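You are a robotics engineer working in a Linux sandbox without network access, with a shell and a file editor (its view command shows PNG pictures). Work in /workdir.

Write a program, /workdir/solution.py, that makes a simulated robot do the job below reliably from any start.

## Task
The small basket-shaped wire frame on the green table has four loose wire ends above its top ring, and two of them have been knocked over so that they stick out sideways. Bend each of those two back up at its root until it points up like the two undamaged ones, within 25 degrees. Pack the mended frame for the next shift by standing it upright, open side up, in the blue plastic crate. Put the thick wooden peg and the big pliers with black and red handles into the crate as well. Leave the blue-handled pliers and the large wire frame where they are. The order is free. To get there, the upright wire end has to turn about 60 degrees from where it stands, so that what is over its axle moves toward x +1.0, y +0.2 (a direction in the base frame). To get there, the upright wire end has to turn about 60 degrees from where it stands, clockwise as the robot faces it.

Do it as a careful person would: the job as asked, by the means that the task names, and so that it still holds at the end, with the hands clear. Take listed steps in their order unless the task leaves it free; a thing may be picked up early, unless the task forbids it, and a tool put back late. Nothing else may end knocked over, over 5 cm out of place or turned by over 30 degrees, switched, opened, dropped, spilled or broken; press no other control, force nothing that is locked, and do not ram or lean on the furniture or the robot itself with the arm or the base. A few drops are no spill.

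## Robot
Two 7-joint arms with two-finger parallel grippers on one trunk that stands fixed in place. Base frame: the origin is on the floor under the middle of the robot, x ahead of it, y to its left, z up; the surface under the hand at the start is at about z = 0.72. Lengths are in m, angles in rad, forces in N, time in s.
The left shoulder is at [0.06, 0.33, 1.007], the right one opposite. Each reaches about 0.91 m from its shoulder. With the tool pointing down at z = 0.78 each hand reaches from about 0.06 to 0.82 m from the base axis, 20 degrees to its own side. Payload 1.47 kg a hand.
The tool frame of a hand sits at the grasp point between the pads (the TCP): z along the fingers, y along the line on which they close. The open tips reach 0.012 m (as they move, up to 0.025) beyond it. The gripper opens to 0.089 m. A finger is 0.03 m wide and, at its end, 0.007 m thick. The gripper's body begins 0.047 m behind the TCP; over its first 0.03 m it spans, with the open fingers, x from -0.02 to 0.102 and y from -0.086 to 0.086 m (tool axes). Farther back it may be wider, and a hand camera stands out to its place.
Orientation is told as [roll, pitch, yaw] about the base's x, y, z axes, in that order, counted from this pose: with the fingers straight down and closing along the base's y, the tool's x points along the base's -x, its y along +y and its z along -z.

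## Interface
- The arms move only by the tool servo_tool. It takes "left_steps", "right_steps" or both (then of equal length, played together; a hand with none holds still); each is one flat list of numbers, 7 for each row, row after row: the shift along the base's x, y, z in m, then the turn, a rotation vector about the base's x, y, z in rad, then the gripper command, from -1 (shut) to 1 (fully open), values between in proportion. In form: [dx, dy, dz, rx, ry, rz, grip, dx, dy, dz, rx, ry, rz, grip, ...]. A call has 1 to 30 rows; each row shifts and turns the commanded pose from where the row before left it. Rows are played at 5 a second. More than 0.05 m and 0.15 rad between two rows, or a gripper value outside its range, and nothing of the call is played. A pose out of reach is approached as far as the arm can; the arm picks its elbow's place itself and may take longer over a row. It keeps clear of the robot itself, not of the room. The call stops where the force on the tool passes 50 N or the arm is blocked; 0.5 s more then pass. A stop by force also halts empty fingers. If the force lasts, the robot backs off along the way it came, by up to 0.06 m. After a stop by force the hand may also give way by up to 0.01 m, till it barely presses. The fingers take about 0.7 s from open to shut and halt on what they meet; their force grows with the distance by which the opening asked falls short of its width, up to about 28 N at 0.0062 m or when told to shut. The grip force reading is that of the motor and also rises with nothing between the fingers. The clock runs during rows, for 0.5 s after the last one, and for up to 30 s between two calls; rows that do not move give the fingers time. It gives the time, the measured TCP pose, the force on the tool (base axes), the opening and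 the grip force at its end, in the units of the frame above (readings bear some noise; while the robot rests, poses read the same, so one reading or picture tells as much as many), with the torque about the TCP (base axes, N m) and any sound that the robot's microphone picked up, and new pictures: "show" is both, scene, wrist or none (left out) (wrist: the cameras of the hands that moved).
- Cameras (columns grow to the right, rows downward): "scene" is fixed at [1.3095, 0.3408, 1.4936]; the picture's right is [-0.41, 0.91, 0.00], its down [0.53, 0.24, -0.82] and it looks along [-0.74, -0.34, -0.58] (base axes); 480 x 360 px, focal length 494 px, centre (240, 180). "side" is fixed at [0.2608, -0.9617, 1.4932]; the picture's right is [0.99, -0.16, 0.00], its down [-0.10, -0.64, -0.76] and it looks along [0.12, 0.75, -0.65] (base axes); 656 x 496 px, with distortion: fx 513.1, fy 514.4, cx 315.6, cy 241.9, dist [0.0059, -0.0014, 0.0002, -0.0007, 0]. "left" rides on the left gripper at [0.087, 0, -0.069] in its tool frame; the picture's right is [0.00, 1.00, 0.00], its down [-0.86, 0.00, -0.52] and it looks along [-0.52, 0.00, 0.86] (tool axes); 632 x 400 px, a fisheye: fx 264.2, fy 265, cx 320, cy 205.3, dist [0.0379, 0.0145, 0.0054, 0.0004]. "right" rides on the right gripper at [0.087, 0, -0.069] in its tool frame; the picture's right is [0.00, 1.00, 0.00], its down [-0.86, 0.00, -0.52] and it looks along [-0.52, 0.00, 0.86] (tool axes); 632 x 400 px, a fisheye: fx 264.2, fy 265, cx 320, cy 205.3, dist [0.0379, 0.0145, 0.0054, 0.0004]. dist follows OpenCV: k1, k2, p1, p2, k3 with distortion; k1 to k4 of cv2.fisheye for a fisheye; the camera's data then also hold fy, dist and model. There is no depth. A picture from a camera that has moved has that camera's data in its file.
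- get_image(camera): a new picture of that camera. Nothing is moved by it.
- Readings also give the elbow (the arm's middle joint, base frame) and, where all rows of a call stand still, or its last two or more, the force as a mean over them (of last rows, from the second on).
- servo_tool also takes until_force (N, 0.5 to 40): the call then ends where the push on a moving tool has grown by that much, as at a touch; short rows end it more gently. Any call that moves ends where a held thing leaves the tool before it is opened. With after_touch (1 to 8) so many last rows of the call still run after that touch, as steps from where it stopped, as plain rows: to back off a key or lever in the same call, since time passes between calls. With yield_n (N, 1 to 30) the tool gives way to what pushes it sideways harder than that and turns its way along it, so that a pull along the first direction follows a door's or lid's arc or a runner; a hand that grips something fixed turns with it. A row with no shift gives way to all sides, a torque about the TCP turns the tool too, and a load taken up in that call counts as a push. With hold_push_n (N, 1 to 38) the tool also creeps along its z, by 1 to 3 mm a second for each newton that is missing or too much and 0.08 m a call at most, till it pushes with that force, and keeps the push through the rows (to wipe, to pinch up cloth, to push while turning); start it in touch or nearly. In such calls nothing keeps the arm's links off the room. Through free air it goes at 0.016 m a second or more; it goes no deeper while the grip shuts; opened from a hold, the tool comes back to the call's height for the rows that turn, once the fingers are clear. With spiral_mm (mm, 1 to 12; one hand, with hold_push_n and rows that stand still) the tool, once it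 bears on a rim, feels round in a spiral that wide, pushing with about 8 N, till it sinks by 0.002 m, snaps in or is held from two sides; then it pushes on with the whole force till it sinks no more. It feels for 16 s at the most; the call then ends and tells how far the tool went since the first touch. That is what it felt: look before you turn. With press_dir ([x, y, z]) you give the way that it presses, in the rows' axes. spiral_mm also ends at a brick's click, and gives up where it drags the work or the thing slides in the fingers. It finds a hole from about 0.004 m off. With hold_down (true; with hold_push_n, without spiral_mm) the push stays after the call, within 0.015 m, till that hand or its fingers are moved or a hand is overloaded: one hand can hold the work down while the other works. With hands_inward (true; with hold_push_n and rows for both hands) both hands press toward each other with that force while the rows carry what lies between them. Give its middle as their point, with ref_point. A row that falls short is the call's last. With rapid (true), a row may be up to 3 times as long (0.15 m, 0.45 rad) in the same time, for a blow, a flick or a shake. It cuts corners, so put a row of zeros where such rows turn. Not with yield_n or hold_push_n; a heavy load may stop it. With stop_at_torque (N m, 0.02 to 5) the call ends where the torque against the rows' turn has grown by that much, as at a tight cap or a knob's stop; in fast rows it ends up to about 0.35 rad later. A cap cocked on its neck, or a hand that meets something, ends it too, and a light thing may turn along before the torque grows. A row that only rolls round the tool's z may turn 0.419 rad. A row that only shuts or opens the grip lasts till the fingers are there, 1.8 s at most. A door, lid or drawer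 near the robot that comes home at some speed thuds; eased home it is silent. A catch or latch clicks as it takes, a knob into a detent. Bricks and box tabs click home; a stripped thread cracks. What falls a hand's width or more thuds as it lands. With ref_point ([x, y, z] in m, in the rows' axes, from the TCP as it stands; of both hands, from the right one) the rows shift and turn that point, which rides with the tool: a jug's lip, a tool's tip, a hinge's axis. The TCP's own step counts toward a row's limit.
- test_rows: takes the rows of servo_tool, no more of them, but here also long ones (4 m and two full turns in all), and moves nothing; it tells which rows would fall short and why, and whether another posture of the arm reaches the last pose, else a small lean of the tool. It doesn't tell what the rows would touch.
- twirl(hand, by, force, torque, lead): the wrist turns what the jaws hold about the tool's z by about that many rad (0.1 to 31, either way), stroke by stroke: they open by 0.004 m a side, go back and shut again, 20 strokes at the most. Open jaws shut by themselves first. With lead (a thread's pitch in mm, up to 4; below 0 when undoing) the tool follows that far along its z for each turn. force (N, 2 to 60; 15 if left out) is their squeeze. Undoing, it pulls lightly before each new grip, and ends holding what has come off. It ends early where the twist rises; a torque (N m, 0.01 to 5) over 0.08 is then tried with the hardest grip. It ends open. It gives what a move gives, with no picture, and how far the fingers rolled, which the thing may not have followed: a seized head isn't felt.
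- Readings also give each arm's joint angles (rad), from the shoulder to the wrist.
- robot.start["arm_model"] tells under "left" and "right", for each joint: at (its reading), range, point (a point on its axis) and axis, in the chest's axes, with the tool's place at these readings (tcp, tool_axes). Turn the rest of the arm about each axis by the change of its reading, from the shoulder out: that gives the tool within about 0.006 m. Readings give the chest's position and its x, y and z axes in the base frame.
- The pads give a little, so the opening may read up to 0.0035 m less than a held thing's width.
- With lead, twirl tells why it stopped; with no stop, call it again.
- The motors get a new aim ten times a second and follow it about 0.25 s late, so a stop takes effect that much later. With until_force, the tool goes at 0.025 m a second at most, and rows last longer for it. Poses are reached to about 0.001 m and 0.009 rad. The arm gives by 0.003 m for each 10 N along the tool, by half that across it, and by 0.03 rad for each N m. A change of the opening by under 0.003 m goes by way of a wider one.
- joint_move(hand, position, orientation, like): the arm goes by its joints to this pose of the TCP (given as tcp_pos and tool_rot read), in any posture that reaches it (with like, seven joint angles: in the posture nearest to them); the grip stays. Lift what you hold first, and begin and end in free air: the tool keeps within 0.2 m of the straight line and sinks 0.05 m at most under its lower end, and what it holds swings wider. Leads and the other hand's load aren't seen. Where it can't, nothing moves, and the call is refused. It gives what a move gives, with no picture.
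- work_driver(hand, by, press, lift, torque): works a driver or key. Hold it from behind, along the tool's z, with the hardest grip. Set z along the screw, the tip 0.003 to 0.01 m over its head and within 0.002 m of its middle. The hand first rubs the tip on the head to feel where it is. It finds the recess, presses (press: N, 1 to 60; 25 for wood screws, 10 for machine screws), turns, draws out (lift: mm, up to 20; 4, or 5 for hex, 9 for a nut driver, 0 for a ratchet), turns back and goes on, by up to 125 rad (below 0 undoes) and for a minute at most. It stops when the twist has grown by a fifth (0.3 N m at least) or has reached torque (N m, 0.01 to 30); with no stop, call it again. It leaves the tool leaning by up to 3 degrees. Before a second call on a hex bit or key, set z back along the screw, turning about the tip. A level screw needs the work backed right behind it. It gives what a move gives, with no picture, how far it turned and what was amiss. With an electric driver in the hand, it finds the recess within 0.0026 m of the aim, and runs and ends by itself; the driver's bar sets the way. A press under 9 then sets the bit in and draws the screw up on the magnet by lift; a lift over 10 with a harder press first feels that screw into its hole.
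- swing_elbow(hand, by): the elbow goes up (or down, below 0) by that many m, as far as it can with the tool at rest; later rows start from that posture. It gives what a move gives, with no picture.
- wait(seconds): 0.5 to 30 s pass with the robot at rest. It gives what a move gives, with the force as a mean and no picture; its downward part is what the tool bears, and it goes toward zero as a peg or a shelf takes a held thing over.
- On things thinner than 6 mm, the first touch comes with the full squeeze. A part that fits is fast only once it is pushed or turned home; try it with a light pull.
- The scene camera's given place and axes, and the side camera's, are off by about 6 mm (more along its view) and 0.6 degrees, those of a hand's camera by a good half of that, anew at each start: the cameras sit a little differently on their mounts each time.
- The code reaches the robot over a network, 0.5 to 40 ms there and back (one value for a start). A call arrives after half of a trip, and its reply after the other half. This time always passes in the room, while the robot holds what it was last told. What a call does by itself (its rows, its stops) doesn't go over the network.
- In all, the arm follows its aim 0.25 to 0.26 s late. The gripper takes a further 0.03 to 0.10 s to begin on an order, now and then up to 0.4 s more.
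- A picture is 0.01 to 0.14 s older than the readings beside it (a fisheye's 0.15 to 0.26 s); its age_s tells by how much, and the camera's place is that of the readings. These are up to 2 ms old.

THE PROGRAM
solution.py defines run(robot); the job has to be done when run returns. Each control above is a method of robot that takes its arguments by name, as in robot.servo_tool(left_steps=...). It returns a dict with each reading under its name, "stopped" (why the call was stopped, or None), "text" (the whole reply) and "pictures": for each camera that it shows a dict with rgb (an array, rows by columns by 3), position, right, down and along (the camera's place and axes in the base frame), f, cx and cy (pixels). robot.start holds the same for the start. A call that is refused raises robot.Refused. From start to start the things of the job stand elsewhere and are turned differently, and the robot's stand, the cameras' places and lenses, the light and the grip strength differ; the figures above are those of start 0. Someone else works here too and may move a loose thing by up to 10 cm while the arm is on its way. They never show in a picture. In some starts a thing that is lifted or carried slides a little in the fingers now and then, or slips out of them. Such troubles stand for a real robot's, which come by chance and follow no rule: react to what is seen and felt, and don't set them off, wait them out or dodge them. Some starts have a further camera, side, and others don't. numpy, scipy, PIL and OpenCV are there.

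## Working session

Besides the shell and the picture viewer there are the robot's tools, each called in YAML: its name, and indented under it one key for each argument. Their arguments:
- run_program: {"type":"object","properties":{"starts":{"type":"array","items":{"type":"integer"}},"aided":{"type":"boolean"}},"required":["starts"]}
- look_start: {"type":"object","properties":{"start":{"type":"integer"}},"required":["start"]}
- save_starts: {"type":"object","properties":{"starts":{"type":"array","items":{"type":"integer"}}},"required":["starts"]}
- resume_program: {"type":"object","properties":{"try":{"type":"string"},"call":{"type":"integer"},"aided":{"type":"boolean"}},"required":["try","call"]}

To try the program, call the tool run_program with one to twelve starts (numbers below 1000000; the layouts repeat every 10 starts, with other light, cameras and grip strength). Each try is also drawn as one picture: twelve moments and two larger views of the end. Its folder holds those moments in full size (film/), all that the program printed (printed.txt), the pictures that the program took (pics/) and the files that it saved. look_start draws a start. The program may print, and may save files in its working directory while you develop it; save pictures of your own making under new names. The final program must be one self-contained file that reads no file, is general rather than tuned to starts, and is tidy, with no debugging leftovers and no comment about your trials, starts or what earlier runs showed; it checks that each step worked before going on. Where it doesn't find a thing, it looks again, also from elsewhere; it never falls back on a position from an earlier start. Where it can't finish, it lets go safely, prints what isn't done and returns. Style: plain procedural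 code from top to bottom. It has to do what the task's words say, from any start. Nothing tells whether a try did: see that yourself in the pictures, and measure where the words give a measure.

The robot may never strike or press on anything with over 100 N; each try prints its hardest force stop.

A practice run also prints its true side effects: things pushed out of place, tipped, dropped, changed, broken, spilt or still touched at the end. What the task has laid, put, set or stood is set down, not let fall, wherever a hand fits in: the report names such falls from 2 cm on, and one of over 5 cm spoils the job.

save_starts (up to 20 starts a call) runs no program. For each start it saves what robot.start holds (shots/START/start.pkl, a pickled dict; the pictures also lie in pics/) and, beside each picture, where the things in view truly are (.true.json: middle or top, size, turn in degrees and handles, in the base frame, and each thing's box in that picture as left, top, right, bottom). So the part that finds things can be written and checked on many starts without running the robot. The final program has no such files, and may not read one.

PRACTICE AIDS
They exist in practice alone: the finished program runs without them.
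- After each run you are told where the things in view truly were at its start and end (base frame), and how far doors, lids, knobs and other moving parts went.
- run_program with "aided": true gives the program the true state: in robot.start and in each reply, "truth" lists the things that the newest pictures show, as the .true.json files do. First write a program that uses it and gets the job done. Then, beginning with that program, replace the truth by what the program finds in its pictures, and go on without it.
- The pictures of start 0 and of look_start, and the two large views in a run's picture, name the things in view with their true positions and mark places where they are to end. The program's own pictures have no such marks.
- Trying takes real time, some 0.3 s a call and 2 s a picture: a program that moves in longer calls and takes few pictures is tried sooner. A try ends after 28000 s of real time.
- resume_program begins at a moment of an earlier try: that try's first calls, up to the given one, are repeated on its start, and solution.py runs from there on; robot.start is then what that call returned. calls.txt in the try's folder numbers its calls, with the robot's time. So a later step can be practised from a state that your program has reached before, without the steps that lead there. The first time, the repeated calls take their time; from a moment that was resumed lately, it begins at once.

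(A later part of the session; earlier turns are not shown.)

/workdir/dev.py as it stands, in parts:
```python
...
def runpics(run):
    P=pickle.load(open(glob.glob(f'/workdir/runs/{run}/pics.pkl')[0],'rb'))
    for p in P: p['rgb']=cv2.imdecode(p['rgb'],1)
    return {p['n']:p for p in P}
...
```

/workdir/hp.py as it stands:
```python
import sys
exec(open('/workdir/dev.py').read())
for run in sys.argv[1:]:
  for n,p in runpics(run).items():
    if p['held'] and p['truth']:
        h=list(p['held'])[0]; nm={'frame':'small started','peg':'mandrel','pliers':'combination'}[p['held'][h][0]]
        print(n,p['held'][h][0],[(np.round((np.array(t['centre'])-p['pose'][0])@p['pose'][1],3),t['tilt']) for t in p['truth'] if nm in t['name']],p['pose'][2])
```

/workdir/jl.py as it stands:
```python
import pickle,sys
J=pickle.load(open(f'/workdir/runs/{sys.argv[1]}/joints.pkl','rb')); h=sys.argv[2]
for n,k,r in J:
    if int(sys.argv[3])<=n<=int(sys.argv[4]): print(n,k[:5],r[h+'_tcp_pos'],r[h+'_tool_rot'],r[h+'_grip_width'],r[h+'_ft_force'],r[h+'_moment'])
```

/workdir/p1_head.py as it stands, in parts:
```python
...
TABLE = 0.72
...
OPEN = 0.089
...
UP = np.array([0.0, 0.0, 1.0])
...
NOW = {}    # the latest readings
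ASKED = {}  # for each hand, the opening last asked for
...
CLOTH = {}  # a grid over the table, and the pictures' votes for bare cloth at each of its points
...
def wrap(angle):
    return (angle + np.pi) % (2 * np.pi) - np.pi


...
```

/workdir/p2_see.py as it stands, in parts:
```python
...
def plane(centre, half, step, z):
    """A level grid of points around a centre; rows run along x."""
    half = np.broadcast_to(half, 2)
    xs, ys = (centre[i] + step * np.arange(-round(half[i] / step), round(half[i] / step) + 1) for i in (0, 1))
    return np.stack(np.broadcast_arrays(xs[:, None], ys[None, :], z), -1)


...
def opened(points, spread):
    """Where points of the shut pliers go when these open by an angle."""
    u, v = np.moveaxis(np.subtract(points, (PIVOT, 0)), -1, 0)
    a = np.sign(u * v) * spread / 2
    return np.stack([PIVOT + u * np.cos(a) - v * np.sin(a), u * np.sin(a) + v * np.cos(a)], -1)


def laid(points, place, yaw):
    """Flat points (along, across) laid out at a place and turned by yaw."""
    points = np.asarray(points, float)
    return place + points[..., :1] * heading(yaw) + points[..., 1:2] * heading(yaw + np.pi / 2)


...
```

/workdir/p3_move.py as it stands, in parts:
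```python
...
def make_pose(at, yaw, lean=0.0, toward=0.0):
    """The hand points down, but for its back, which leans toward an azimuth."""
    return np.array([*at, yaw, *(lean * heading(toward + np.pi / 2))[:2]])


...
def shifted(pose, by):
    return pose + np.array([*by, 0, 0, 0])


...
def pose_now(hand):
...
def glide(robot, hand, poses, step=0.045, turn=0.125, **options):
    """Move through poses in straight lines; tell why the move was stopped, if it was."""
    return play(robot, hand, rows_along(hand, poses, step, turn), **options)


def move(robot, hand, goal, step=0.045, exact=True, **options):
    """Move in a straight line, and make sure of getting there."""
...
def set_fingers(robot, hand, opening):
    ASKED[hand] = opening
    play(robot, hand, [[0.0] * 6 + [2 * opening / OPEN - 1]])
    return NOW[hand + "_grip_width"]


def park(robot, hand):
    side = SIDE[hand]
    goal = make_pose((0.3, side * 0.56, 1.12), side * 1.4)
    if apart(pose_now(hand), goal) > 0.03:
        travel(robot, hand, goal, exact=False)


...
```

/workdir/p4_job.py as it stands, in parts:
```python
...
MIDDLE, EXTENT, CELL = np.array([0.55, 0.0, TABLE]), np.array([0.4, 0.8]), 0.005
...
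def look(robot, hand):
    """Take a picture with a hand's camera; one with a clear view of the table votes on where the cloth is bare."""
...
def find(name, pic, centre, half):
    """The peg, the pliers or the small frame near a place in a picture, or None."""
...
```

View /workdir/runs/013_start5/film.png

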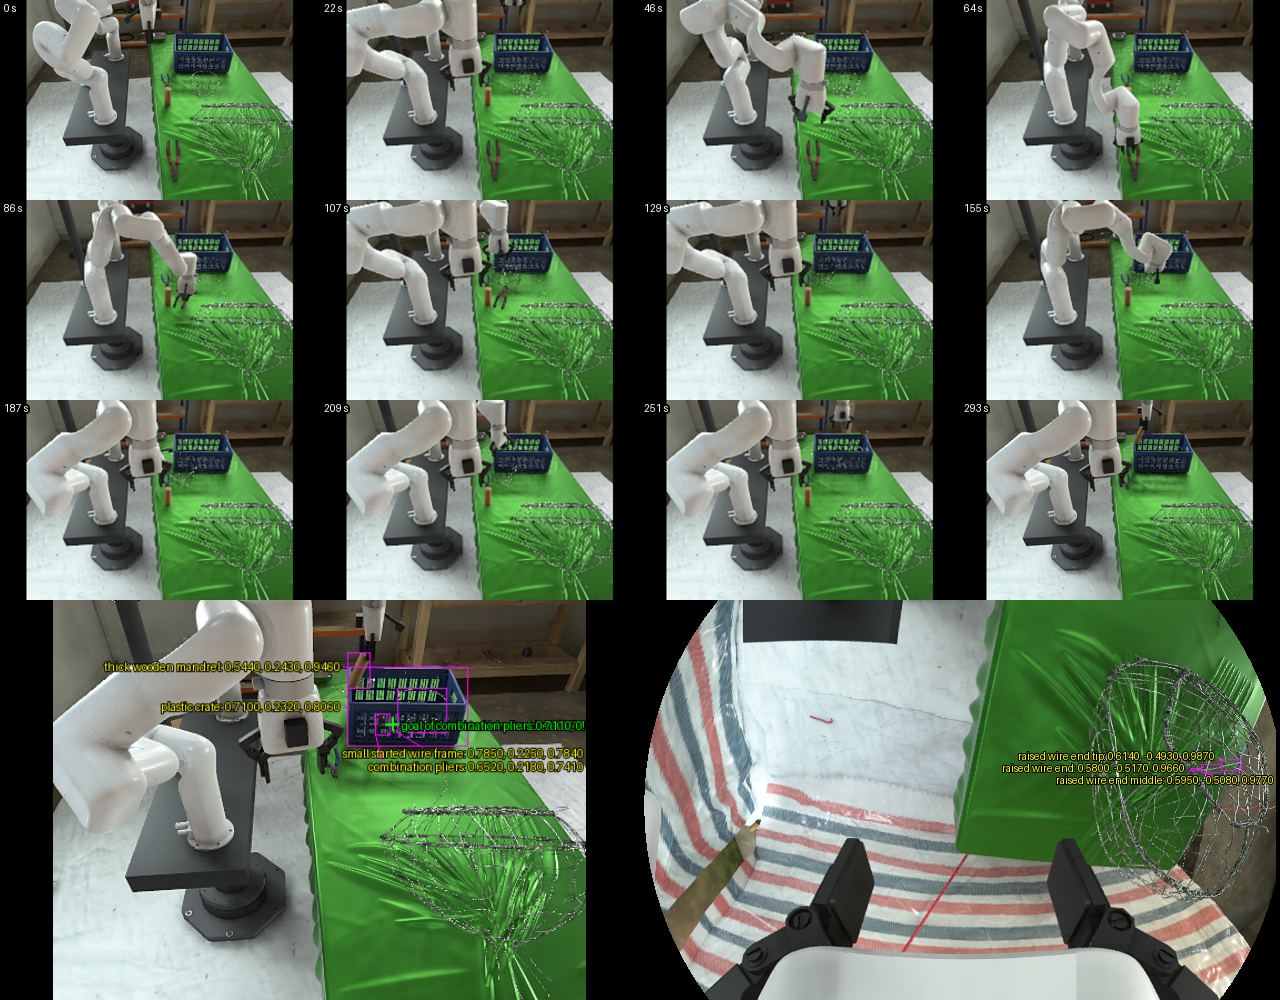

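```bash
cd /workdir && cat sp.py; python3 sp.py 013_start5 0.8 53 56 60 66
```

```text
import sys
exec(open('/workdir/dev.py').read())
P=runpics(sys.argv[1])
if len(sys.argv)==2: print([(n,p['hand'][0]) for n,p in P.items()])
else:
    ns=[min(P,key=lambda k:abs(k-int(a))) for a in sys.argv[3:]]
    sheet([P[n]['rgb'] for n in ns],3,float(sys.argv[2]),ns)
```

```bash
cd /workdir && python3 sp.py 013_start5 0.7 53 56 60 66 168 176; python3 hp.py 013_start5; python3 jl.py 013_start5 left 169 178; python3 jl.py 013_start5 left 58 68;  python3 jl.py 013_start5 right 34 46
```

```text
66 pliers [(array([ 0.002, -0.009,  0.016]), 29)] 0.0586
139 frame [(array([-0.001, -0.082,  0.04 ]), 6)] 0.0058
176 peg [(array([-0.035,  0.001,  0.069]), 20)] 0.0396
169 servo [0.4163, -0.2292, 0.8416] [-0.005, -0.002, -1.567] 0.0746 [-0.7, -0.2, 0.1] [0.01, -0.05, -0.02]
170 servo [0.4159, -0.2302, 0.8123] [0.0, 0.0, -1.573] 0.0746 [0.3, 0.4, -1.2] [-0.03, 0.02, -0.01]
171 servo [0.4164, -0.231, 0.8134] [0.0, -0.001, -1.574] 0.0396 [-0.9, -0.4, -0.3] [-0.01, -0.02, -0.02]
172 servo [0.4156, -0.23, 0.8533] [0.002, 0.004, -1.573] 0.0396 [-0.3, 1.1, -0.8] [0.0, 0.01, 0.03]
174 servo [0.5771, 0.2428, 1.0325] [0.002, 0.0, 3.013] 0.0396 [0.0, 0.1, -1.2] [0.04, -0.07, 0.0]
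175 servo [0.5798, 0.2407, 1.0333] [0.002, 0.0, 3.014] 0.0396 [0.2, 0.7, -0.3] [-0.01, -0.01, -0.02]
177 servo [0.5797, 0.2399, 1.015] [0.002, -0.002, 3.014] 0.0396 [-0.4, 0.2, -0.2] [0.02, -0.02, -0.01]
58 servo [0.512, -0.1892, 0.7728] [0.0, -0.004, 1.149] 0.08 [0.5, -0.2, 0.2] [-0.03, 0.01, 0.02]
59 servo [0.5132, -0.1872, 0.7457] [0.0, 0.002, 1.154] 0.08 [-0.3, 0.0, -0.1] [-0.02, -0.04, 0.01]
61 servo [0.5128, -0.1877, 0.7457] [0.0, 0.004, 1.154] 0.0589 [-0.6, -0.3, 1.0] [-0.01, -0.02, 0.0]
62 servo [0.5108, -0.1855, 0.7828] [0.0, 0.002, 1.154] 0.0589 [0.4, 0.0, -2.9] [0.03, -0.05, 0.02]
64 servo [0.6516, 0.2252, 0.9991] [0.005, 0.002, 1.448] 0.0586 [-0.6, 0.1, -3.2] [0.08, -0.03, 0.01]
65 servo [0.6531, 0.2251, 1.0012] [-0.005, 0.007, 1.449] 0.0586 [-0.5, 0.4, -3.4] [0.07, -0.03, -0.04]
68 servo [0.6491, 0.2342, 1.0999] [0.0, 0.002, 1.44] 0.0002 [-0.4, 0.5, -0.1] [-0.04, -0.01, 0.04]
35 servo [0.3794, -0.5859, 0.7461] [0.002, 0.0, -1.523] 0.0175 [0.7, 1.6, 2.1] [-0.01, -0.05, 0.0]
36 servo [0.3786, -0.5848, 0.7869] [-0.005, 0.003, -1.522] 0.0175 [0.5, -0.5, -3.6] [0.03, 0.06, -0.01]
38 servo [0.3772, -0.5842, 1.0654] [-0.007, 0.004, -1.524] 0.0175 [0.6, -0.2, -4.4] [0.09, 0.11, 0.02]
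39 servo [0.5248, -0.2169, 1.0683] [0.005, -0.005, 1.279] 0.0175 [0.7, 0.5, -3.3] [-0.08, -0.03, 0.01]
40 servo [0.5226, -0.218, 0.7869] [0.003, 0.0, 1.269] 0.0175 [-0.2, 0.2, -3.1] [-0.07, -0.08, -0.01]
41 servo [0.5233, -0.2183, 0.7582] [0.005, -0.004, 1.27] 0.0175 [-0.4, -0.2, -3.1] [-0.03, -0.01, 0.02]
42 servo [0.5238, -0.2182, 0.7584] [0.0, 0.005, 1.265] 0.0357 [0.5, 0.4, 1.5] [0.01, -0.04, 0.02]
43 servo [0.522, -0.219, 0.7973] [0.002, 0.005, 1.265] 0.0357 [-0.5, 0.3, 0.9] [-0.01, -0.04, 0.0]
44 servo [0.5238, -0.2162, 0.8563] [0.005, -0.003, 1.265] 0.0357 [-0.9, -0.3, -0.6] [0.02, -0.04, 0.02]
45 servo [0.5244, -0.2155, 0.8563] [0.005, -0.003, 1.265] 0.0884 [-0.6, -0.5, 0.4] [0.01, 0.01, 0.0]
46 servo [0.5252, -0.2176, 1.1198] [0.003, -0.003, 1.265] 0.0884 [-0.1, 0.4, -0.6] [-0.02, 0.04, -0.05]
```

View /workdir/v/m.png

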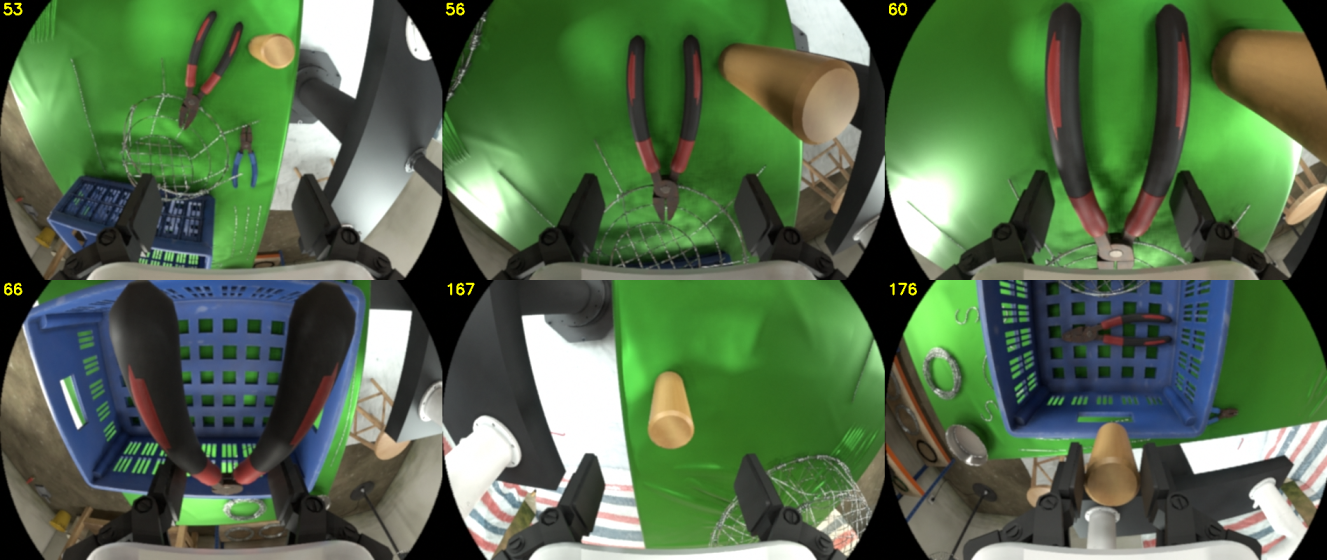

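```bash
cd /workdir && cat > tr.py <<'E'
import sys
exec(open('/workdir/dev.py').read())
P=runpics(sys.argv[1])
N={"frame": "small started wire frame", "peg": "thick wooden mandrel", "pliers": "combination pliers", "crate": "plastic crate","blue":"small blue pliers","big":"large wire frame"}
for w in sys.argv[2:]:
    last=None
    for n,p in P.items():
        for t in p['truth'] or []:
            if t['name']==N[w]:
                s=(t['centre'],t.get('yaw'),t.get('tilt'))
                if last is None or np.abs(np.array(s[0])-last[0]).max()>.003 or abs((s[1] or 0)-(last[1] or 0))>3: print(w,n,s); last=s
E
python3 tr.py 013_start5 frame pliers blue peg; grep -n "#3[0-9] \|#4[0-9] \|#5[0-9] " runs/013_start5/log.txt | cut -c1-200 | head -30
```

```text
frame 3 ([0.66, -0.125, 0.77], 164.0, 0)
frame 53 ([0.566, -0.067, 0.801], -63.0, 73)
frame 66 ([0.54, 0.015, 0.77], -99.0, 0)
frame 116 ([0.545, 0.013, 0.77], -98.0, 0)
frame 139 ([0.785, 0.225, 0.998], -158.0, 6)
frame 148 ([0.785, 0.225, 0.784], -156.0, 0)
pliers 3 ([0.394, -0.612, 0.728], -94.0, 0)
pliers 53 ([0.521, -0.19, 0.74], 69.0, 7)
pliers 66 ([0.662, 0.222, 0.985], 83.0, 29)
pliers 73 ([0.652, 0.216, 0.742], 88.0, 0)
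blue 3 ([0.419, 0.0, 0.727], -85.0, 0)
peg 3 ([0.415, -0.231, 0.78], -4.0, 0)
peg 176 ([0.545, 0.244, 0.964], -101.0, 20)
18:[59] #30 confirm pliers [-0.     0.011] sc 0.88 (0.9s)
19:[61] #31 set_fingers 0.036 right w 0.0357 gf 0.1 F [-0.2, 0.2, -0.4] M [0.0, -0.03, 0.02] (0.0s)
20:[67] #34 confirm pliers [-0.002  0.005] sc 0.45 (0.9s)
21:[69] #35 set_fingers 0.000 right w 0.0175 gf 27.7 F [0.7, 1.6, 2.1] M [-0.01, -0.05, 0.0] (0.0s)
22:[70] #36 pick pliers right w 0.0175 gf 27.7 F [0.5, -0.5, -3.6] M [0.03, 0.06, -0.01] (1.8s)
23:[70] #37 first_reachable right [ 0.52 -0.22  0.75 -5.01  0.    0.  ] room 0.012 merit -0.032 of 35 (0.0s)
24:[82] #40 carry right w 0.0175 gf 28.2 F [-0.2, 0.2, -3.1] M [-0.07, -0.08, -0.01] (1.3s)
26:[86] #42 set_fingers 0.036 right w 0.0357 gf 0.0 F [0.5, 0.4, 1.5] M [0.01, -0.04, 0.02] (0.0s)
27:[90] #45 set_fingers 0.089 right w 0.0884 gf 0.1 F [-0.6, -0.5, 0.4] M [0.01, 0.01, 0.0] (0.0s)
28:[90] #45 put right w 0.0884 gf 0.1 F [-0.6, -0.5, 0.4] M [0.01, 0.01, 0.0] (1.5s)
30:[102] #51 first_reachable left [ 0.47 -0.15  0.98  1.57  0.    0.  ] room 0.115 merit 0.044 of 312 (0.0s)
31:[107] #53 locate pliers [ 0.51  -0.188  0.72 ] yaw 66 sc 0.88 spread 4 | true [0.521, -0.19, 0.74] yaw 69.0 tilt 7 (1.7s)
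32:[107] #54 first_reachable left [ 0.51 -0.2   0.74  1.15  0.    0.  ] room 0.010 merit 0.019 of 1 (0.0s)
33:[107] #54 plan_grasp left both handles [ 0.51 -0.2   0.74  1.15  0.    0.  ] room 0.010 (0.0s)
34:[110] #56 confirm pliers [0.006 0.01 ] sc 0.87 (0.9s)
35:[113] #57 set_fingers 0.080 left w 0.08 gf 0.1 F [-0.6, 0.2, 0.4] M [0.01, 0.03, -0.05] (0.0s)
```

```bash
cd /workdir && python3 jl.py 013_start10 right 28 64; python3 jl.py 013_start10 left 76 92; python3 tr.py 013_start10 pliers; python3 hp.py 013_start10; cat t15.py
```

```text
29 servo [0.3871, -0.435, 0.8366] [0.005, -0.007, -1.623] 0.0356 [-0.6, 0.1, 0.6] [-0.02, -0.02, -0.01]
30 servo [0.4147, -0.4503, 0.7783] [0.005, 0.002, -1.614] 0.0356 [0.1, -0.5, -0.4] [0.01, -0.03, 0.0]
31 servo [0.4101, -0.4548, 0.7453] [-0.005, 0.004, -1.616] 0.0356 [-0.2, -0.3, -0.3] [-0.02, 0.01, 0.0]
33 servo [0.4108, -0.4547, 0.7456] [-0.003, 0.004, -1.616] 0.0172 [2.0, 1.0, 1.1] [-0.01, 0.01, 0.02]
34 servo [0.4114, -0.4504, 0.7855] [-0.004, -0.004, -1.618] 0.0172 [-0.8, 0.2, -2.9] [0.04, 0.05, 0.01]
36 servo [0.4423, -0.331, 0.7848] [0.002, 0.005, 1.522] 0.0172 [-0.5, 0.2, -4.2] [0.01, -0.09, 0.0]
37 servo [0.5093, -0.2402, 0.785] [0.0, 0.005, 1.522] 0.0172 [0.5, 0.7, -4.1] [0.01, -0.08, 0.03]
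38 servo [0.5107, -0.2324, 0.7872] [0.0, 0.005, 1.524] 0.0172 [0.3, -0.5, -2.6] [0.0, -0.07, 0.02]
39 servo [0.5132, -0.2285, 0.7513] [-0.002, 0.004, 1.522] 0.0172 [-0.2, 0.5, -2.6] [-0.01, -0.03, 0.01]
40 servo [0.5133, -0.2285, 0.7515] [-0.004, 0.004, 1.522] 0.0353 [-0.7, 0.1, -0.1] [0.04, -0.01, 0.03]
41 servo [0.5126, -0.2293, 0.7908] [-0.004, 0.004, 1.524] 0.0353 [0.1, 0.0, -0.4] [0.0, 0.03, 0.02]
42 servo [0.5107, -0.234, 0.8579] [-0.005, 0.003, 1.522] 0.0353 [0.0, 0.1, -0.1] [-0.01, 0.0, -0.03]
43 servo [0.5104, -0.2338, 0.8574] [-0.005, 0.003, 1.522] 0.0889 [-0.4, 0.7, 0.4] [0.0, 0.02, 0.0]
44 servo [0.5089, -0.2337, 1.1183] [-0.005, 0.003, 1.524] 0.0889 [0.5, 0.2, -0.5] [-0.02, -0.01, 0.0]
45 servo [0.3035, -0.5598, 1.1192] [0.005, -0.005, -1.393] 0.0889 [-0.3, -0.6, 0.4] [0.03, 0.04, -0.03]
46 servo [0.3004, -0.5594, 1.1208] [-0.005, -0.002, -1.405] 0.0889 [0.0, -0.3, 0.1] [0.02, 0.01, -0.01]
47 servo [0.3004, -0.5593, 1.1208] [-0.005, -0.002, -1.405] 0.0889 [-0.2, -0.4, 0.4] [-0.01, -0.04, 0.01]
48 joint [0.3002, -0.5597, 1.1206] [-0.005, -0.002, -1.405] 0.0889 [0.8, 0.7, -0.1] [0.03, -0.06, 0.01]
50 servo [0.3001, -0.5599, 1.1206] [-0.005, -0.002, -1.405] 0.0889 [0.1, -0.2, 1.3] [-0.01, 0.02, 0.0]
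52 servo [0.3001, -0.5597, 1.1206] [-0.005, -0.002, -1.405] 0.0889 [0.6, 0.2, 0.4] [-0.02, -0.03, -0.02]
54 servo [0.5135, -0.2351, 1.122] [0.005, 0.01, 1.475] 0.0889 [-0.9, 0.9, 0.6] [0.01, -0.01, 0.0]
55 servo [0.5184, -0.2357, 0.837] [-0.007, -0.003, 1.469] 0.0889 [-0.4, -0.7, 0.1] [-0.03, -0.01, 0.04]
57 servo [0.5193, -0.2358, 0.8368] [-0.009, -0.003, 1.469] 0.0357 [0.1, 0.4, 0.9] [-0.03, 0.0, 0.02]
58 servo [0.5151, -0.2351, 0.7731] [0.004, -0.005, 1.478] 0.0357 [0.0, -0.6, 0.3] [-0.01, 0.02, -0.02]
59 servo [0.515, -0.2365, 0.7479] [0.005, 0.003, 1.469] 0.0357 [-0.4, -0.2, -0.6] [0.01, 0.01, -0.01]
61 servo [0.5149, -0.2366, 0.748] [0.005, 0.003, 1.469] 0.0177 [0.5, -0.2, 0.7] [0.01, -0.02, 0.03]
62 servo [0.5176, -0.2369, 0.7853] [-0.005, 0.003, 1.476] 0.0001 [0.1, 0.1, 0.6] [-0.02, 0.02, 0.02]
63 servo [0.5176, -0.2369, 0.7853] [-0.005, 0.003, 1.476] 0.0246 [-0.3, 0.5, 1.0] [0.01, -0.02, 0.01]
64 servo [0.5162, -0.2375, 0.9485] [-0.005, 0.003, 1.476] 0.0246 [0.0, 0.2, -0.1] [-0.02, -0.01, 0.01]
76 servo [0.4685, -0.222, 0.7748] [0.0, 0.0, 1.095] 0.0355 [0.1, -0.2, -0.5] [0.02, -0.04, 0.0]
77 servo [0.4692, -0.2238, 0.7459] [0.0, 0.0, 1.086] 0.0355 [0.3, -0.1, 0.4] [-0.02, 0.0, -0.02]
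79 servo [0.4693, -0.2237, 0.7462] [0.0, 0.0, 1.086] 0.0176 [-0.1, -0.9, -0.1] [-0.04, -0.02, -0.02]
80 servo [0.4706, -0.2228, 0.7847] [0.002, 0.002, 1.093] 0.0176 [1.0, 0.7, -3.1] [-0.02, 0.08, 0.02]
82 servo [0.4695, -0.2209, 0.9792] [-0.002, 0.001, 1.093] 0.0176 [0.1, 0.4, -3.4] [0.03, 0.07, 0.0]
83 servo [0.5962, 0.2504, 1.0068] [0.006, 0.001, 1.379] 0.0176 [-0.1, -0.1, -4.0] [0.01, 0.09, -0.03]
84 servo [0.5954, 0.2487, 1.0004] [0.0, 0.002, 1.378] 0.0176 [0.7, 0.7, -2.9] [-0.03, 0.11, 0.01]
86 servo [0.5951, 0.2467, 0.7994] [-0.005, 0.004, 1.377] 0.0176 [-0.9, -0.3, -2.8] [0.01, 0.09, 0.02]
87 servo [0.5953, 0.2489, 0.7592] [-0.002, -0.003, 1.37] 0.0176 [0.8, -0.7, -1.7] [0.03, 0.02, -0.03]
88 servo [0.5953, 0.2489, 0.7593] [-0.002, -0.003, 1.37] 0.0357 [-0.7, -1.1, 0.7] [-0.01, -0.03, -0.06]
89 servo [0.5959, 0.2479, 0.7985] [-0.002, -0.005, 1.37] 0.0357 [0.2, -0.2, -0.2] [0.02, -0.01, 0.03]
90 servo [0.5927, 0.2516, 1.0007] [-0.002, 0.001, 1.379] 0.0357 [-0.2, 0.4, -0.3] [-0.02, -0.01, 0.04]
91 servo [0.5931, 0.2518, 1.0007] [-0.002, 0.003, 1.379] 0.0882 [0.3, -0.6, 0.7] [0.0, 0.0, -0.01]
pliers 3 ([0.423, -0.469, 0.728], -98.0, 0)
pliers 51 ([0.505, -0.214, 0.728], 78.0, 0)
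pliers 71 ([0.512, -0.217, 0.728], 77.0, 0)
pliers 85 ([0.637, 0.267, 0.983], 96.0, 0)
pliers 94 ([0.635, 0.267, 0.742], 95.0, 0)
85 pliers [(array([-0.026, -0.037,  0.017]), 0)] 0.0176
201 frame [(array([-0.003, -0.081,  0.038]), 3)] 0.0023
229 peg [(array([0.002, 0.   , 0.039]), 1)] 0.0397
exec(open('/workdir/dev.py').read())
import sys
class Fake:
    def test_rows(s,**k): return {}
def use(*a): pass
def setup(s):
    D=data(s)
    for st in (NOW,ASKED,SEEN,HELD,CLOTH): st.clear()
    NOW.update(pickle.load(open('/workdir/shots/0/start.pkl','rb'))); ASKED.update(left=OPEN,right=OPEN)
    CLOTH["grid"] = plane(MIDDLE, EXTENT, CELL, TABLE); CLOTH["votes"] = np.zeros(CLOTH["grid"].shape[:2])
    P=D['pics']; tag=lambda t:[p for p in P if p['tag']==t]
    SEEN['crate']=find_crate(tag('crate')[0]); SEEN['big frame']=find_big_frame(P[0])
    for n in FINDERS:
        p=tag(n)[0]; SEEN[n]=find(n,p,np.array([*p['pose'][0][:2],TABLE]),0.25)
    f=SEEN['frame']; f['yaw'],f['leans'],f['sure']=find_ends([(p,fit_rings(p,[f['at']])['foot']) for p in tag('frame')[:2]])
    for pic in P[:2]+tag('frame')[:2]+tag('peg')[:1]+tag('pliers')[:1]:
        pixels = project(pic, CLOTH["grid"])
        green, shown = (ndimage.minimum_filter(sample(layer, pixels), 5) > 0.5 for layer in (pic["green"] * (ndimage.maximum_filter(pic["ridge"], 3) < 0.06), pic["valid"]))
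        CLOTH["votes"] += (green - 0.3 * shown) / np.sum((CLOTH["grid"] - pic["position"]) ** 2, -1)
    for n in FINDERS: CLOTH["votes"][gap(CLOTH["grid"], set(SEEN) - {n}) < 0.035] = 1000

def goto(hand,p):
    NOW[hand+'_tcp_pos']=list(p[:3]); POSE[hand]=np.array(p)
POSE={}
def pose_now(h): return POSE[h].copy()
WAY=[]
def glide(robot,hand,poses,*a,**k):
    WAY.append((hand,poses_along(pose_now(hand),poses,0.02))); goto(hand,poses[-1])
def set_fingers(robot,h,o): ASKED[h]=o
def confirm_crate(*a): pass
def fake_pick(n):
    pl=plan_grasp(Fake(),n); h=pl['hand']; on=pl['poses'][-1]
    HELD[h]=n,SEEN.pop(n),on,{'ring':.004,'peg':.04,'both handles':.061,'one handle':.018}[pl['label']]; goto(h,shifted(on,LIFT*UP)); ASKED[h]=0
    return h,f" | {n[:3]} {h[0]} {pl['label'][:3]} {pl['room']:.3f}"
_fr=first_reachable
def first_reachable(robot,plans,needed=True):
    LASTP[0]=_fr(robot,plans,needed); return LASTP[0]
LASTP=[None]
def fake_put(h,spots,draw):
    n=HELD[h][0]; WAY.clear(); t=time.time(); g=glide
    def gl(robot,hand,poses,*a,**k):
        g(robot,hand,poses); return 'touch' if k.get('until_force')==3 else None
    globals()['glide']=gl
    put(Fake(),h,spots); globals()['glide']=g
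    pts=np.vstack([w for _,w in WAY[:-3]]); z0=pts[0,2]
    for q in pts: draw([q[:3]],(0,200,0) if q[2]<z0+.02 else (255,0,255))
    draw(outline(n,SEEN[n]),(0,0,255) if n!='frame' else (0,255,255))
    at=SEEN[n]['at']; r=f" > {'C'+str(np.round(crate_place(at),2)) if in_crate(at) else np.round(at[:2],2)} r{LASTP[0]['room']:.3f} zmax {pts[:,2].max()-z0+LIFT:.2f} turn {abs(pts[-1,3]-pts[0,3]):.1f} {time.time()-t:.0f}s"
    return r
if __name__=='__main__':
  ims=[]
  for s in map(int,sys.argv[1:]):
    setup(20+s); POSE.update(left=make_pose((.3,.56,1.12),1.4),right=make_pose((.3,-.56,1.12),-1.4))
    im=np.repeat((np.minimum(bare_room()/0.01,1)*160).astype(np.uint8)[...,None],3,-1); im=cv2.resize(im,None,fx=2,fy=2,interpolation=0)
    def draw(pts,c):
        for q in pts: cv2.circle(im,tuple(np.round((q-CLOTH['grid'][0,0])[[1,0]]/CELL*2).astype(int)),1,c,-1)
    for n in FINDERS: draw(outline(n,SEEN[n]),(255,255,255))
    msg=f'L{s%10}'
    try:
      for n in ('pliers','mend','frame','peg'):
        if n=='mend':
            b=bent_ends(10); t=time.time(); sp=bending_spots(b); msg+=f"\n   spots {len(sp)} {time.time()-t:.0f}s"
            h,m=fake_pick('frame'); msg+=m+fake_put(h,sp,draw); SEEN['frame']['leans']=np.full(4,UPRIGHT); msg+='\n  '; continue
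        while not in_crate(SEEN[n]['at']):
            h,m=fake_pick(n); msg+=m+fake_put(h,crate_spots(h) if h=='left' else table_spots(*HELD[h][:2])[:400],draw)
    except Failed as e: msg+=f' FAILED {e}'
    print(msg); ims.append(im[::-1,::-1][:260,90:540])
  while len(ims)%3: ims.append(ims[0]*0)
  cv2.imwrite('v/m.png',np.vstack([np.hstack(ims[i:i+3]) for i in range(0,len(ims),3)]))
```

```bash
cd /workdir && cat x1.py | head -40; cat > x2.py <<'E'

def run(robot):
    NOW.update(robot.start); ASKED.update(left=OPEN, right=OPEN)
    CLOTH["grid"] = plane(MIDDLE, EXTENT, CELL, TABLE); CLOTH["votes"] = np.zeros(CLOTH["grid"].shape[:2])
    h = "right"
    park(robot, "left")
    move(robot, h, make_pose((.40, -.25, 1.0), -1.5))
    def truth():
        r = robot.get_image(camera=h)
        t = [t for t in r["truth"] if t["name"] == "combination pliers"]
        return t[0] if t else None
    T = truth(); print(T)
    move(robot, h, make_pose((.47, -.28, .80), -1.5))
    for o in (.089, .08, .06, .036, .018, .003):
        set_fingers(robot, h, o)
        move(robot, h, make_pose((.47, -.28, .755), -1.5))
        s = glide(robot, h, [make_pose((.47, -.28, .72), -1.5)], 0.001, until_force=3)
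        print("open", NOW[h + "_grip_width"], "z", NOW[h + "_tcp_pos"][2], NOW[h + "_ft_force"])
        move(robot, h, make_pose((.47, -.28, .76), -1.5))
    move(robot, h, make_pose((.47, -.28, .86), -1.5))
    for grip, z in (("b", .017), ("o", .023), ("b", .020), ("o", .026), ("b", .023), ("o", .029), ("b", .026)):
        at, yaw = np.array([*T["centre"][:2], TABLE]), np.radians(T["yaw"])
        f = None
        for sgn in (0,):
            move(robot, h, make_pose(at + .2 * UP, -1.5), exact=False)
            set_fingers(robot, h, OPEN)
            f = find("pliers", look(robot, h), at, .1)
        at, yaw = f["at"], f["yaw"]
        w = -1.5 + wrap(2 * (yaw + 1.5)) / 2
        if grip == "b": on = make_pose(laid([-.011, 0], at + z * UP, yaw), w)
        else: on = make_pose(laid(opened([-.016, .022], f["spread"]), at + z * UP, yaw), w - .12 - f["spread"] / 2)
        set_fingers(robot, h, .085 if grip == "b" else .036)
        move(robot, h, shifted(on, .03 * UP))
        s = glide(robot, h, [on], .003, until_force=5)
        z0 = NOW[h + "_tcp_pos"][2]
        set_fingers(robot, h, 0)
        print(grip, z, "stopped" if s else "", "z", z0, NOW[h + "_tcp_pos"][2], "w", NOW[h + "_grip_width"], NOW[h + "_ft_force"], "spread", f["spread"])
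        move(robot, h, shifted(on, .02 * UP), .01, exact=False)
        for k in range(4):
            glide(robot, h, [shifted(on, .07 * UP), shifted(on, .012 * UP)] * 4, 0.05)
            T = truth() or T
            p = pose_now(h)
            print("   w", NOW[h + "_grip_width"], "depth", round(p[2] - T["centre"][2], 4), "tilt", T.get("tilt"), NOW[h + "_ft_force"][2])
            if NOW[h + "_grip_width"] < .005: break
        glide(robot, h, [shifted(on, -.005 * UP)], .002, until_force=3)
        set_fingers(robot, h, .085 if grip == "b" else .036)
        move(robot, h, shifted(on, .1 * UP), exact=False)
        T = truth() or T
E
cat p1_head.py p2_see.py p3_move.py p4_job.py x2.py > solution.py
```

```text
def experiment(robot):
    for store in (NOW, ASKED, SEEN, HELD, BARE): store.clear()
    NOW.update(robot.start); ASKED.update(left=OPEN, right=OPEN)
    BARE["grid"] = plane(MIDDLE, EXTENT, 0.01, TABLE); BARE["cloth"] = np.zeros(BARE["grid"].shape[:2], bool)
    survey(robot)
    h = "right"; use(robot, h)
    def torque(n=16):
        M = []; F = []
        for _ in range(n):
            NOW.update(robot.wait(seconds=0.5)); M.append(NOW[h + "_moment"]); F.append(NOW[h + "_ft_force"])
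        return np.mean(M, 0) @ axes_of(pose_now(h)), np.mean(F, 0)
    for u in (-0.045, -0.03, -0.015, 0.0):
        T = TRUE["combination pliers"]; a = np.radians(T["yaw"]); c = np.array(T["centre"]) + 0.011 * heading(a + np.pi / 2); c[2] = TABLE
        on = for_hand(h, [make_pose(laid([u, 0], c + 0.02 * UP, a), a)])[0][0]
        travel(robot, h, shifted(on, 0.07 * UP)); set_fingers(robot, h, 0.085)
        M0, F0 = torque()
        move(robot, h, on, 0.01); set_fingers(robot, h, 0.05); set_fingers(robot, h, 0.0)
        z = pose_now(h)[2]; f = NOW[h + "_ft_force"]
        move(robot, h, shifted(on, 0.1 * UP), 0.01)
        M, F = torque(); look(robot, h)
        T = TRUE["combination pliers"]
        print(u, "z", z, f, "w", NOW[h + "_grip_width"], NOW[h + "_grip_force"], "M", np.round(M - M0, 3), "F", np.round(F - F0, 2), "tilt", T["tilt"], T["foot_top_z"])
        glide(robot, h, [on], 0.005); set_fingers(robot, h, OPEN); move(robot, h, shifted(on, 0.1 * UP)); look(robot, h)
    def posture(tag): print(tag, np.round(NOW[h + "_joint angles"], 2), np.round(NOW[h + "_elbow"], 2))
    posture("low")
    for goal in ([0.3, -0.56, 1.12, -1.4], [0.6, -0.1, 1.0, -0.5], [0.35, 0, 0.95, -3], [0.3, -0.56, 1.12, -1.4]):
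        travel(robot, h, np.array(goal + [0, 0])); posture(goal)
    NOW.update(robot.swing_elbow(hand=h, by=0.2)); posture("swing")
_run = experiment
```

run_program:
  starts: [2]
  aided: true

```text
start 2: the program ran to its end; ended at 232 s after 149 calls; force stops 0; side effects: combination pliers was let fall 4 cm into its place; picture: runs/014_start2/film.png
truly, at the start (base frame, m): small started wire frame middle [0.59, 0.0, 0.77], turned 180.0 degrees; crate top [0.631, 0.309, 0.733], turned 180.0 degrees; thick wooden mandrel middle [0.625, -0.155, 0.78], turned -143.0 degrees; combination pliers middle [0.364, -0.282, 0.728], turned -82.0 degrees; raised wire end tip middle [0.564, -0.443, 0.987], turned to -0.0 degrees (shut 0.0, open 178.0); raised wire end middle middle [0.545, -0.458, 0.977], turned to 0.0 degrees (shut 0.0, open 178.0); pliers handle middle [0.388, -0.264, 0.728], turned to 1.0 degrees (shut 0.0, open 32.0); small blue pliers middle [0.369, 0.05, 0.727], turned -85.0 degrees; pliers handle middle [0.393, 0.062, 0.726], turned to 6.0 degrees (shut 0.0, open 32.0); short cut length of wire middle [0.354, 0.36, 0.721]; middle cut length of wire middle [0.389, 0.38, 0.721]; long cut length of wire middle [0.32, 0.395, 0.721]
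truly, at the end (base frame, m): small started wire frame middle [0.59, 0.0, 0.77], turned 180.0 degrees; crate top [0.631, 0.309, 0.733], turned 180.0 degrees; thick wooden mandrel middle [0.625, -0.155, 0.78], turned -143.0 degrees; combination pliers middle [0.343, -0.296, 0.728], turned -36.0 degrees; pliers handle middle [0.379, -0.253, 0.728], turned to 31.9 degrees (shut 0.0, open 32.0); raised wire end middle middle [0.545, -0.458, 0.977], turned to 0.0 degrees (shut 0.0, open 178.0); raised wire end tip middle [0.564, -0.443, 0.987], turned to -0.0 degrees (shut 0.0, open 178.0); small blue pliers middle [0.369, 0.05, 0.727], turned -85.0 degrees; pliers handle middle [0.393, 0.062, 0.726], turned to 6.0 degrees (shut 0.0, open 32.0); large wire frame middle [0.656, -0.516, 0.87], turned 180.0 degrees; steel parts dish middle [0.38, 0.73, 0.741], turned 180.0 degrees; long cut length of wire middle [0.32, 0.395, 0.721]; wire S-hook middle [0.46, 0.62, 0.722], turned -55.0 degrees; middle cut length of wire middle [0.389, 0.38, 0.721]
truly, parts that move: raised wire end tip turns from 0 (shut) to 178 (open) degrees: -0 at the start, -0 to -0 on the way, -0 at the end; raised wire end middle turns from 0 (shut) to 178 (open) degrees: 0 at the start, 0 to 0 on the way, 0 at the end; pliers handle turns from 0 (shut) to 32 (open) degrees: 1 at the start, 1 to 1 on the way, 1 at the end; pliers handle turns from 0 (shut) to 32 (open) degrees: 6 at the start, 6 to 6 on the way, 6 at the end; upright wire end turns from 0 (shut) to 178 (open) degrees: -60 at the start, -60 to -60 on the way, -60 at the end; upright wire end tip turns from 0 (shut) to 178 (open) degrees: -0 at the start, -0 to -0 on the way, -0 at the end; upright wire end middle turns from 0 (shut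) to 178 (open) degrees: -0 at the start, -0 to -0 on the way, -0 at the end; upright wire end tip turns from 0 (shut) to 178 (open) degrees: -0 at the start, -0 to -0 on the way, -0 at the end
{'name': 'combination pliers', 'centre': [0.364, -0.282, 0.728], 'size': [0.21, 0.048, 0.019], 'yaw': -82.0, 'tilt': 0, 'foot_top_z': [0.719, 0.738]}
open 0.0892 z 0.7324 [0.5, 0.2, 0.6]
open 0.0799 z 0.7357 [0.0, 0.0, 0.3]
open 0.0599 z 0.741 [0.4, 0.0, 0.3]
open 0.0359 z 0.7446 [0.2, 0.8, 0.1]
open 0.0182 z 0.7455 [-0.9, -0.5, 0.0]
open 0.0 z 0.7447 [0.4, 0.0, 0.5]
b 0.017  z 0.7352 0.741 w 0.0614 [-3.7, -0.7, 16.6] spread 0.0027194010482661304
   w 0.0614 depth 0.0134 tilt 1 -3.1
   w 0.0614 depth 0.0159 tilt 5 -2.7
   w 0.0614 depth 0.0152 tilt 4 -4.4
   w 0.0614 depth 0.016 tilt 5 -3.4
o 0.023 stopped z 0.7591 0.759 w 0.0002 [0.0, -0.3, 0.4] spread 0
   w 0.0002 depth 0.0285 tilt 0 -0.1
b 0.02  z 0.7409 0.7409 w 0.0612 [-1.7, 0.7, -0.5] spread 0
   w 0.0612 depth 0.0138 tilt 1 -2.9
   w 0.0612 depth 0.0156 tilt 5 -3.6
   w 0.0612 depth 0.0172 tilt 6 -3.8
   w 0.0609 depth 0.0173 tilt 7 -2.5
o 0.026  z 0.7459 0.7459 w 0.0176 [0.5, -1.3, 0.1] spread 0
   w 0.0176 depth 0.0199 tilt 1 -3.6
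   w 0.0176 depth 0.0219 tilt 2 -1.9
   w 0.0171 depth 0.0312 tilt 10 0.3
   w 0.0 depth 0.038 tilt 0 0.6
b 0.023 stopped z 0.747 0.7485 w 0.0613 [2.2, 0.1, 3.3] spread 0.2617813093059677
   w 0.0001 depth 0.0776 tilt 0 0.4
o 0.029  z 0.7469 0.7469 w 0.0175 [0.3, 0.1, 0.8] spread 0.5380151909630927
   w 0.0 depth 0.0623 tilt 0 0.1
b 0.026  z 0.7449 0.7454 w 0.0615 [0.1, -0.4, -0.2] spread 0.10675263798538492
   w 0.061 depth 0.0214 tilt 7 -3.1
   w 0.061 depth 0.0221 tilt 6 -2.8
   w 0.0 depth 0.0742 tilt 0 -0.7
```

```bash
cd /workdir && cat > x2.py <<'E'

def run(robot):
    NOW.update(robot.start); ASKED.update(left=OPEN, right=OPEN)
    CLOTH["grid"] = plane(MIDDLE, EXTENT, CELL, TABLE); CLOTH["votes"] = np.zeros(CLOTH["grid"].shape[:2])
    h = "right"
    park(robot, "left")
    move(robot, h, make_pose((.36, -.3, 1.0), -1.5))
    def truth():
        r = robot.get_image(camera=h)
        t = [t for t in r["truth"] if t["name"] == "combination pliers"]
        return t[0] if t else None
    T = truth()
    for grip, z in (("b", .019), ("o", .0245)):
        at, yaw = np.array([*T["centre"][:2], TABLE]), np.radians(T["yaw"])
        move(robot, h, make_pose(at + .2 * UP, -1.5), exact=False)
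        set_fingers(robot, h, OPEN)
        f = find("pliers", look(robot, h), at, .1)
        at, yaw = f["at"], f["yaw"]
        flip = np.pi * (np.cos(yaw + 1.5) < 0)
        w = -1.5 + wrap(yaw + flip + 1.5)
        if grip == "b": on = make_pose(laid([-.011, 0], at + z * UP, yaw), w)
        else: on = make_pose(laid(opened([-.016, .022], f["spread"]), at + z * UP, yaw), w - .12 - f["spread"] / 2)
        set_fingers(robot, h, .085 if grip == "b" else .036)
        move(robot, h, shifted(on, .03 * UP))
        s = glide(robot, h, [on], .003, until_force=5)
        set_fingers(robot, h, 0)
        print(grip, z, "stopped" if s else "", "z", NOW[h + "_tcp_pos"][2], "w", NOW[h + "_grip_width"], NOW[h + "_ft_force"], "spread", round(f["spread"], 2))
        move(robot, h, shifted(on, .02 * UP), .01, exact=False)
        def rep(tag):
            nonlocal T
            T = truth() or T
            p = pose_now(h)
            print(f"{tag}{NOW['time']:.0f}:{1000 * (p[2] - T['centre'][2]):.0f}/{T.get('tilt')}", end=" ")
            return NOW[h + "_grip_width"] < .005
        rep("lift")
        for k in range(3):
            NOW.update(robot.wait(seconds=10)); rep("w")
        for step, n in ((.01, 3), (.025, 4), (.05, 8)):
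            for k in range(n):
                glide(robot, h, [shifted(on, .11 * UP), shifted(on, .012 * UP)], step)
                if rep(f"s{step}@"): break
        print()
        glide(robot, h, [shifted(on, -.005 * UP)], .002, until_force=3)
        set_fingers(robot, h, .085 if grip == "b" else .036)
        move(robot, h, shifted(on, .1 * UP), exact=False)
        T = truth() or T
E
cat p1_head.py p2_see.py p3_move.py p4_job.py x2.py > solution.py
```

```text
(no output)
```

run_program:
  starts: [2,6]
  aided: true

```text
start 2: the program ran to its end; ended at 170 s after 101 calls; force stops 0; side effects: none; picture: runs/015_start2/film.png
truly, at the start (base frame, m): small started wire frame middle [0.59, 0.0, 0.77], turned 180.0 degrees; crate top [0.631, 0.309, 0.733], turned 180.0 degrees; thick wooden mandrel middle [0.625, -0.155, 0.78], turned -143.0 degrees; combination pliers middle [0.364, -0.282, 0.728], turned -82.0 degrees; raised wire end tip middle [0.564, -0.443, 0.987], turned to -0.0 degrees (shut 0.0, open 178.0); raised wire end middle middle [0.545, -0.458, 0.977], turned to 0.0 degrees (shut 0.0, open 178.0); pliers handle middle [0.388, -0.264, 0.728], turned to 1.0 degrees (shut 0.0, open 32.0); small blue pliers middle [0.369, 0.05, 0.727], turned -85.0 degrees; pliers handle middle [0.393, 0.062, 0.726], turned to 6.0 degrees (shut 0.0, open 32.0); short cut length of wire middle [0.354, 0.36, 0.721]; middle cut length of wire middle [0.389, 0.38, 0.721]; long cut length of wire middle [0.32, 0.395, 0.721]
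truly, at the end (base frame, m): small started wire frame middle [0.59, 0.0, 0.77], turned 180.0 degrees; crate top [0.631, 0.309, 0.733], turned 180.0 degrees; thick wooden mandrel middle [0.625, -0.155, 0.78], turned -143.0 degrees; combination pliers middle [0.364, -0.265, 0.728], turned -76.0 degrees; pliers handle middle [0.386, -0.245, 0.728], turned to 1.3 degrees (shut 0.0, open 32.0); raised wire end middle middle [0.545, -0.458, 0.977], turned to 0.0 degrees (shut 0.0, open 178.0); raised wire end tip middle [0.564, -0.443, 0.987], turned to -0.0 degrees (shut 0.0, open 178.0); pliers handle middle [0.393, 0.062, 0.726], turned to 6.0 degrees (shut 0.0, open 32.0); small blue pliers middle [0.369, 0.05, 0.727], turned -85.0 degrees; large wire frame middle [0.656, -0.516, 0.87], turned 180.0 degrees; steel parts dish middle [0.38, 0.73, 0.741], turned 180.0 degrees; long cut length of wire middle [0.32, 0.395, 0.721]; wire S-hook middle [0.46, 0.62, 0.722], turned -55.0 degrees; middle cut length of wire middle [0.389, 0.38, 0.721]
truly, parts that move: raised wire end tip turns from 0 (shut) to 178 (open) degrees: -0 at the start, -0 to -0 on the way, -0 at the end; raised wire end middle turns from 0 (shut) to 178 (open) degrees: 0 at the start, 0 to 0 on the way, 0 at the end; pliers handle turns from 0 (shut) to 32 (open) degrees: 1 at the start, -0 to 1 on the way, -0 at the end; pliers handle turns from 0 (shut) to 32 (open) degrees: 6 at the start, 6 to 6 on the way, 6 at the end; pliers handle turns from 0 (shut) to 32 (open) degrees: 1 at the start, 1 to 1 on the way, 1 at the end; upright wire end middle turns from 0 (shut) to 178 (open) degrees: -0 at the start, -0 to -0 on the way, -0 at the end; upright wire end turns from 0 (shut) to 178 (open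) degrees: -0 at the start, -0 to -0 on the way, -0 at the end; short hooked wire end middle turns from 0 (shut) to 178 (open) degrees: 0 at the start, 0 to 0 on the way, 0 at the end
b 0.019  z 0.7418 w 0.0609 [0.8, -0.8, 0.7] spread 0
lift16:14/0 w26:14/0 w37:14/0 w47:14/0 s0.01@52:13/0 s0.01@56:13/1 s0.01@61:14/1 s0.025@63:14/1 s0.025@65:14/0 s0.025@67:14/1 s0.025@70:14/2 s0.05@71:16/5 s0.05@72:17/7 s0.05@74:17/5 s0.05@75:17/5 s0.05@77:17/6 s0.05@78:17/5 s0.05@80:18/6 s0.05@81:18/5 
o 0.0245  z 0.7457 w 0.0176 [1.0, 0.2, 3.9] spread 0
lift95:17/0 w105:17/0 w116:17/0 w126:17/0 s0.01@131:18/0 s0.01@135:17/1 s0.01@140:17/0 s0.025@142:17/0 s0.025@145:18/1 s0.025@147:17/1 s0.025@149:18/1 s0.05@151:19/1 s0.05@153:20/1 s0.05@155:19/2 s0.05@158:19/1 s0.05@160:20/2 s0.05@162:20/2 s0.05@164:20/2 s0.05@166:20/3

start 6: the program ran to its end; ended at 118 s after 57 calls; force stops 0; side effects: combination pliers was let fall 5 cm into its place; picture: runs/015_start6/film.png
truly, at the start (base frame, m): small started wire frame middle [0.54, 0.05, 0.77], turned 180.0 degrees; crate top [0.581, 0.359, 0.733], turned 180.0 degrees; thick wooden mandrel middle [0.571, -0.105, 0.78], turned 142.0 degrees; combination pliers middle [0.315, -0.305, 0.728], turned -89.0 degrees; raised wire end tip middle [0.514, -0.393, 0.987], turned to -0.0 degrees (shut 0.0, open 178.0); raised wire end middle middle [0.495, -0.408, 0.977], turned to 0.0 degrees (shut 0.0, open 178.0)
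truly, at the end (base frame, m): small started wire frame middle [0.54, 0.05, 0.77], turned 180.0 degrees; crate top [0.581, 0.359, 0.733], turned 180.0 degrees; thick wooden mandrel middle [0.571, -0.105, 0.78], turned 142.0 degrees; combination pliers middle [0.35, -0.306, 0.728], turned -83.0 degrees; pliers handle middle [0.395, -0.295, 0.728], turned to 20.1 degrees (shut 0.0, open 32.0); straight wire end tip middle [0.493, -0.298, 0.869], turned to -0.0 degrees (shut 0.0, open 178.0); straight wire end middle middle [0.499, -0.304, 0.86], turned to -0.0 degrees (shut 0.0, open 178.0); straight wire end middle [0.505, -0.308, 0.855], turned to -0.0 degrees (shut 0.0, open 178.0); raised wire end middle middle [0.495, -0.408, 0.977], turned to 0.0 degrees (shut 0.0, open 178.0); raised wire end tip middle [0.514, -0.393, 0.987], turned to -0.0 degrees (shut 0.0, open 178.0); large wire frame middle [0.606, -0.466, 0.87], turned 180.0 degrees; pliers handle middle [0.343, 0.112, 0.726], turned to 6.0 degrees (shut 0.0, open 32.0); long cut length of wire middle [0.27, 0.445, 0.721]; small blue pliers middle [0.319, 0.1, 0.727], turned -85.0 degrees; middle cut length of wire middle [0.339, 0.43, 0.721]; short cut length of wire middle [0.304, 0.41, 0.721]
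truly, parts that move: raised wire end tip turns from 0 (shut) to 178 (open) degrees: -0 at the start, -0 to -0 on the way, -0 at the end; raised wire end middle turns from 0 (shut) to 178 (open) degrees: 0 at the start, 0 to 0 on the way, 0 at the end; pliers handle turns from 0 (shut) to 32 (open) degrees: 1 at the start, 1 to 32 on the way, 32 at the end; short hooked wire end middle turns from 0 (shut) to 178 (open) degrees: 0 at the start, 0 to 0 on the way, 0 at the end; short hooked wire end tip turns from 0 (shut) to 178 (open) degrees: -0 at the start, -0 to -0 on the way, -0 at the end; upright wire end turns from 0 (shut) to 178 (open) degrees: -0 at the start, -0 to -0 on the way, -0 at the end; long hooked wire end tip turns from 0 (shut) to 178 (open) degrees: 0 at the start, 0 to 0 on the way, 0 at the end; straight wire end tip turns from 0 (shut) to 178 (open) degrees: -0 at the start, -0 to -0 on the way, -0 at the end
b 0.019  z 0.7408 w 0.0616 [-1.9, 0.3, 4.2] spread 0
lift17:14/3 w27:15/5 w38:16/5 w48:16/6 s0.01@53:16/6 s0.01@58:15/6 s0.01@61:85/0 s0.025@63:25/0 s0.05@64:23/0 
o 0.0245  z 0.7454 w 0.0177 [2.1, -0.5, 2.5] spread 0.53
lift78:23/5 w88:27/9 w99:28/9 w109:29/10 s0.01@112:124/0 s0.025@114:28/0 s0.05@115:28/0
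```

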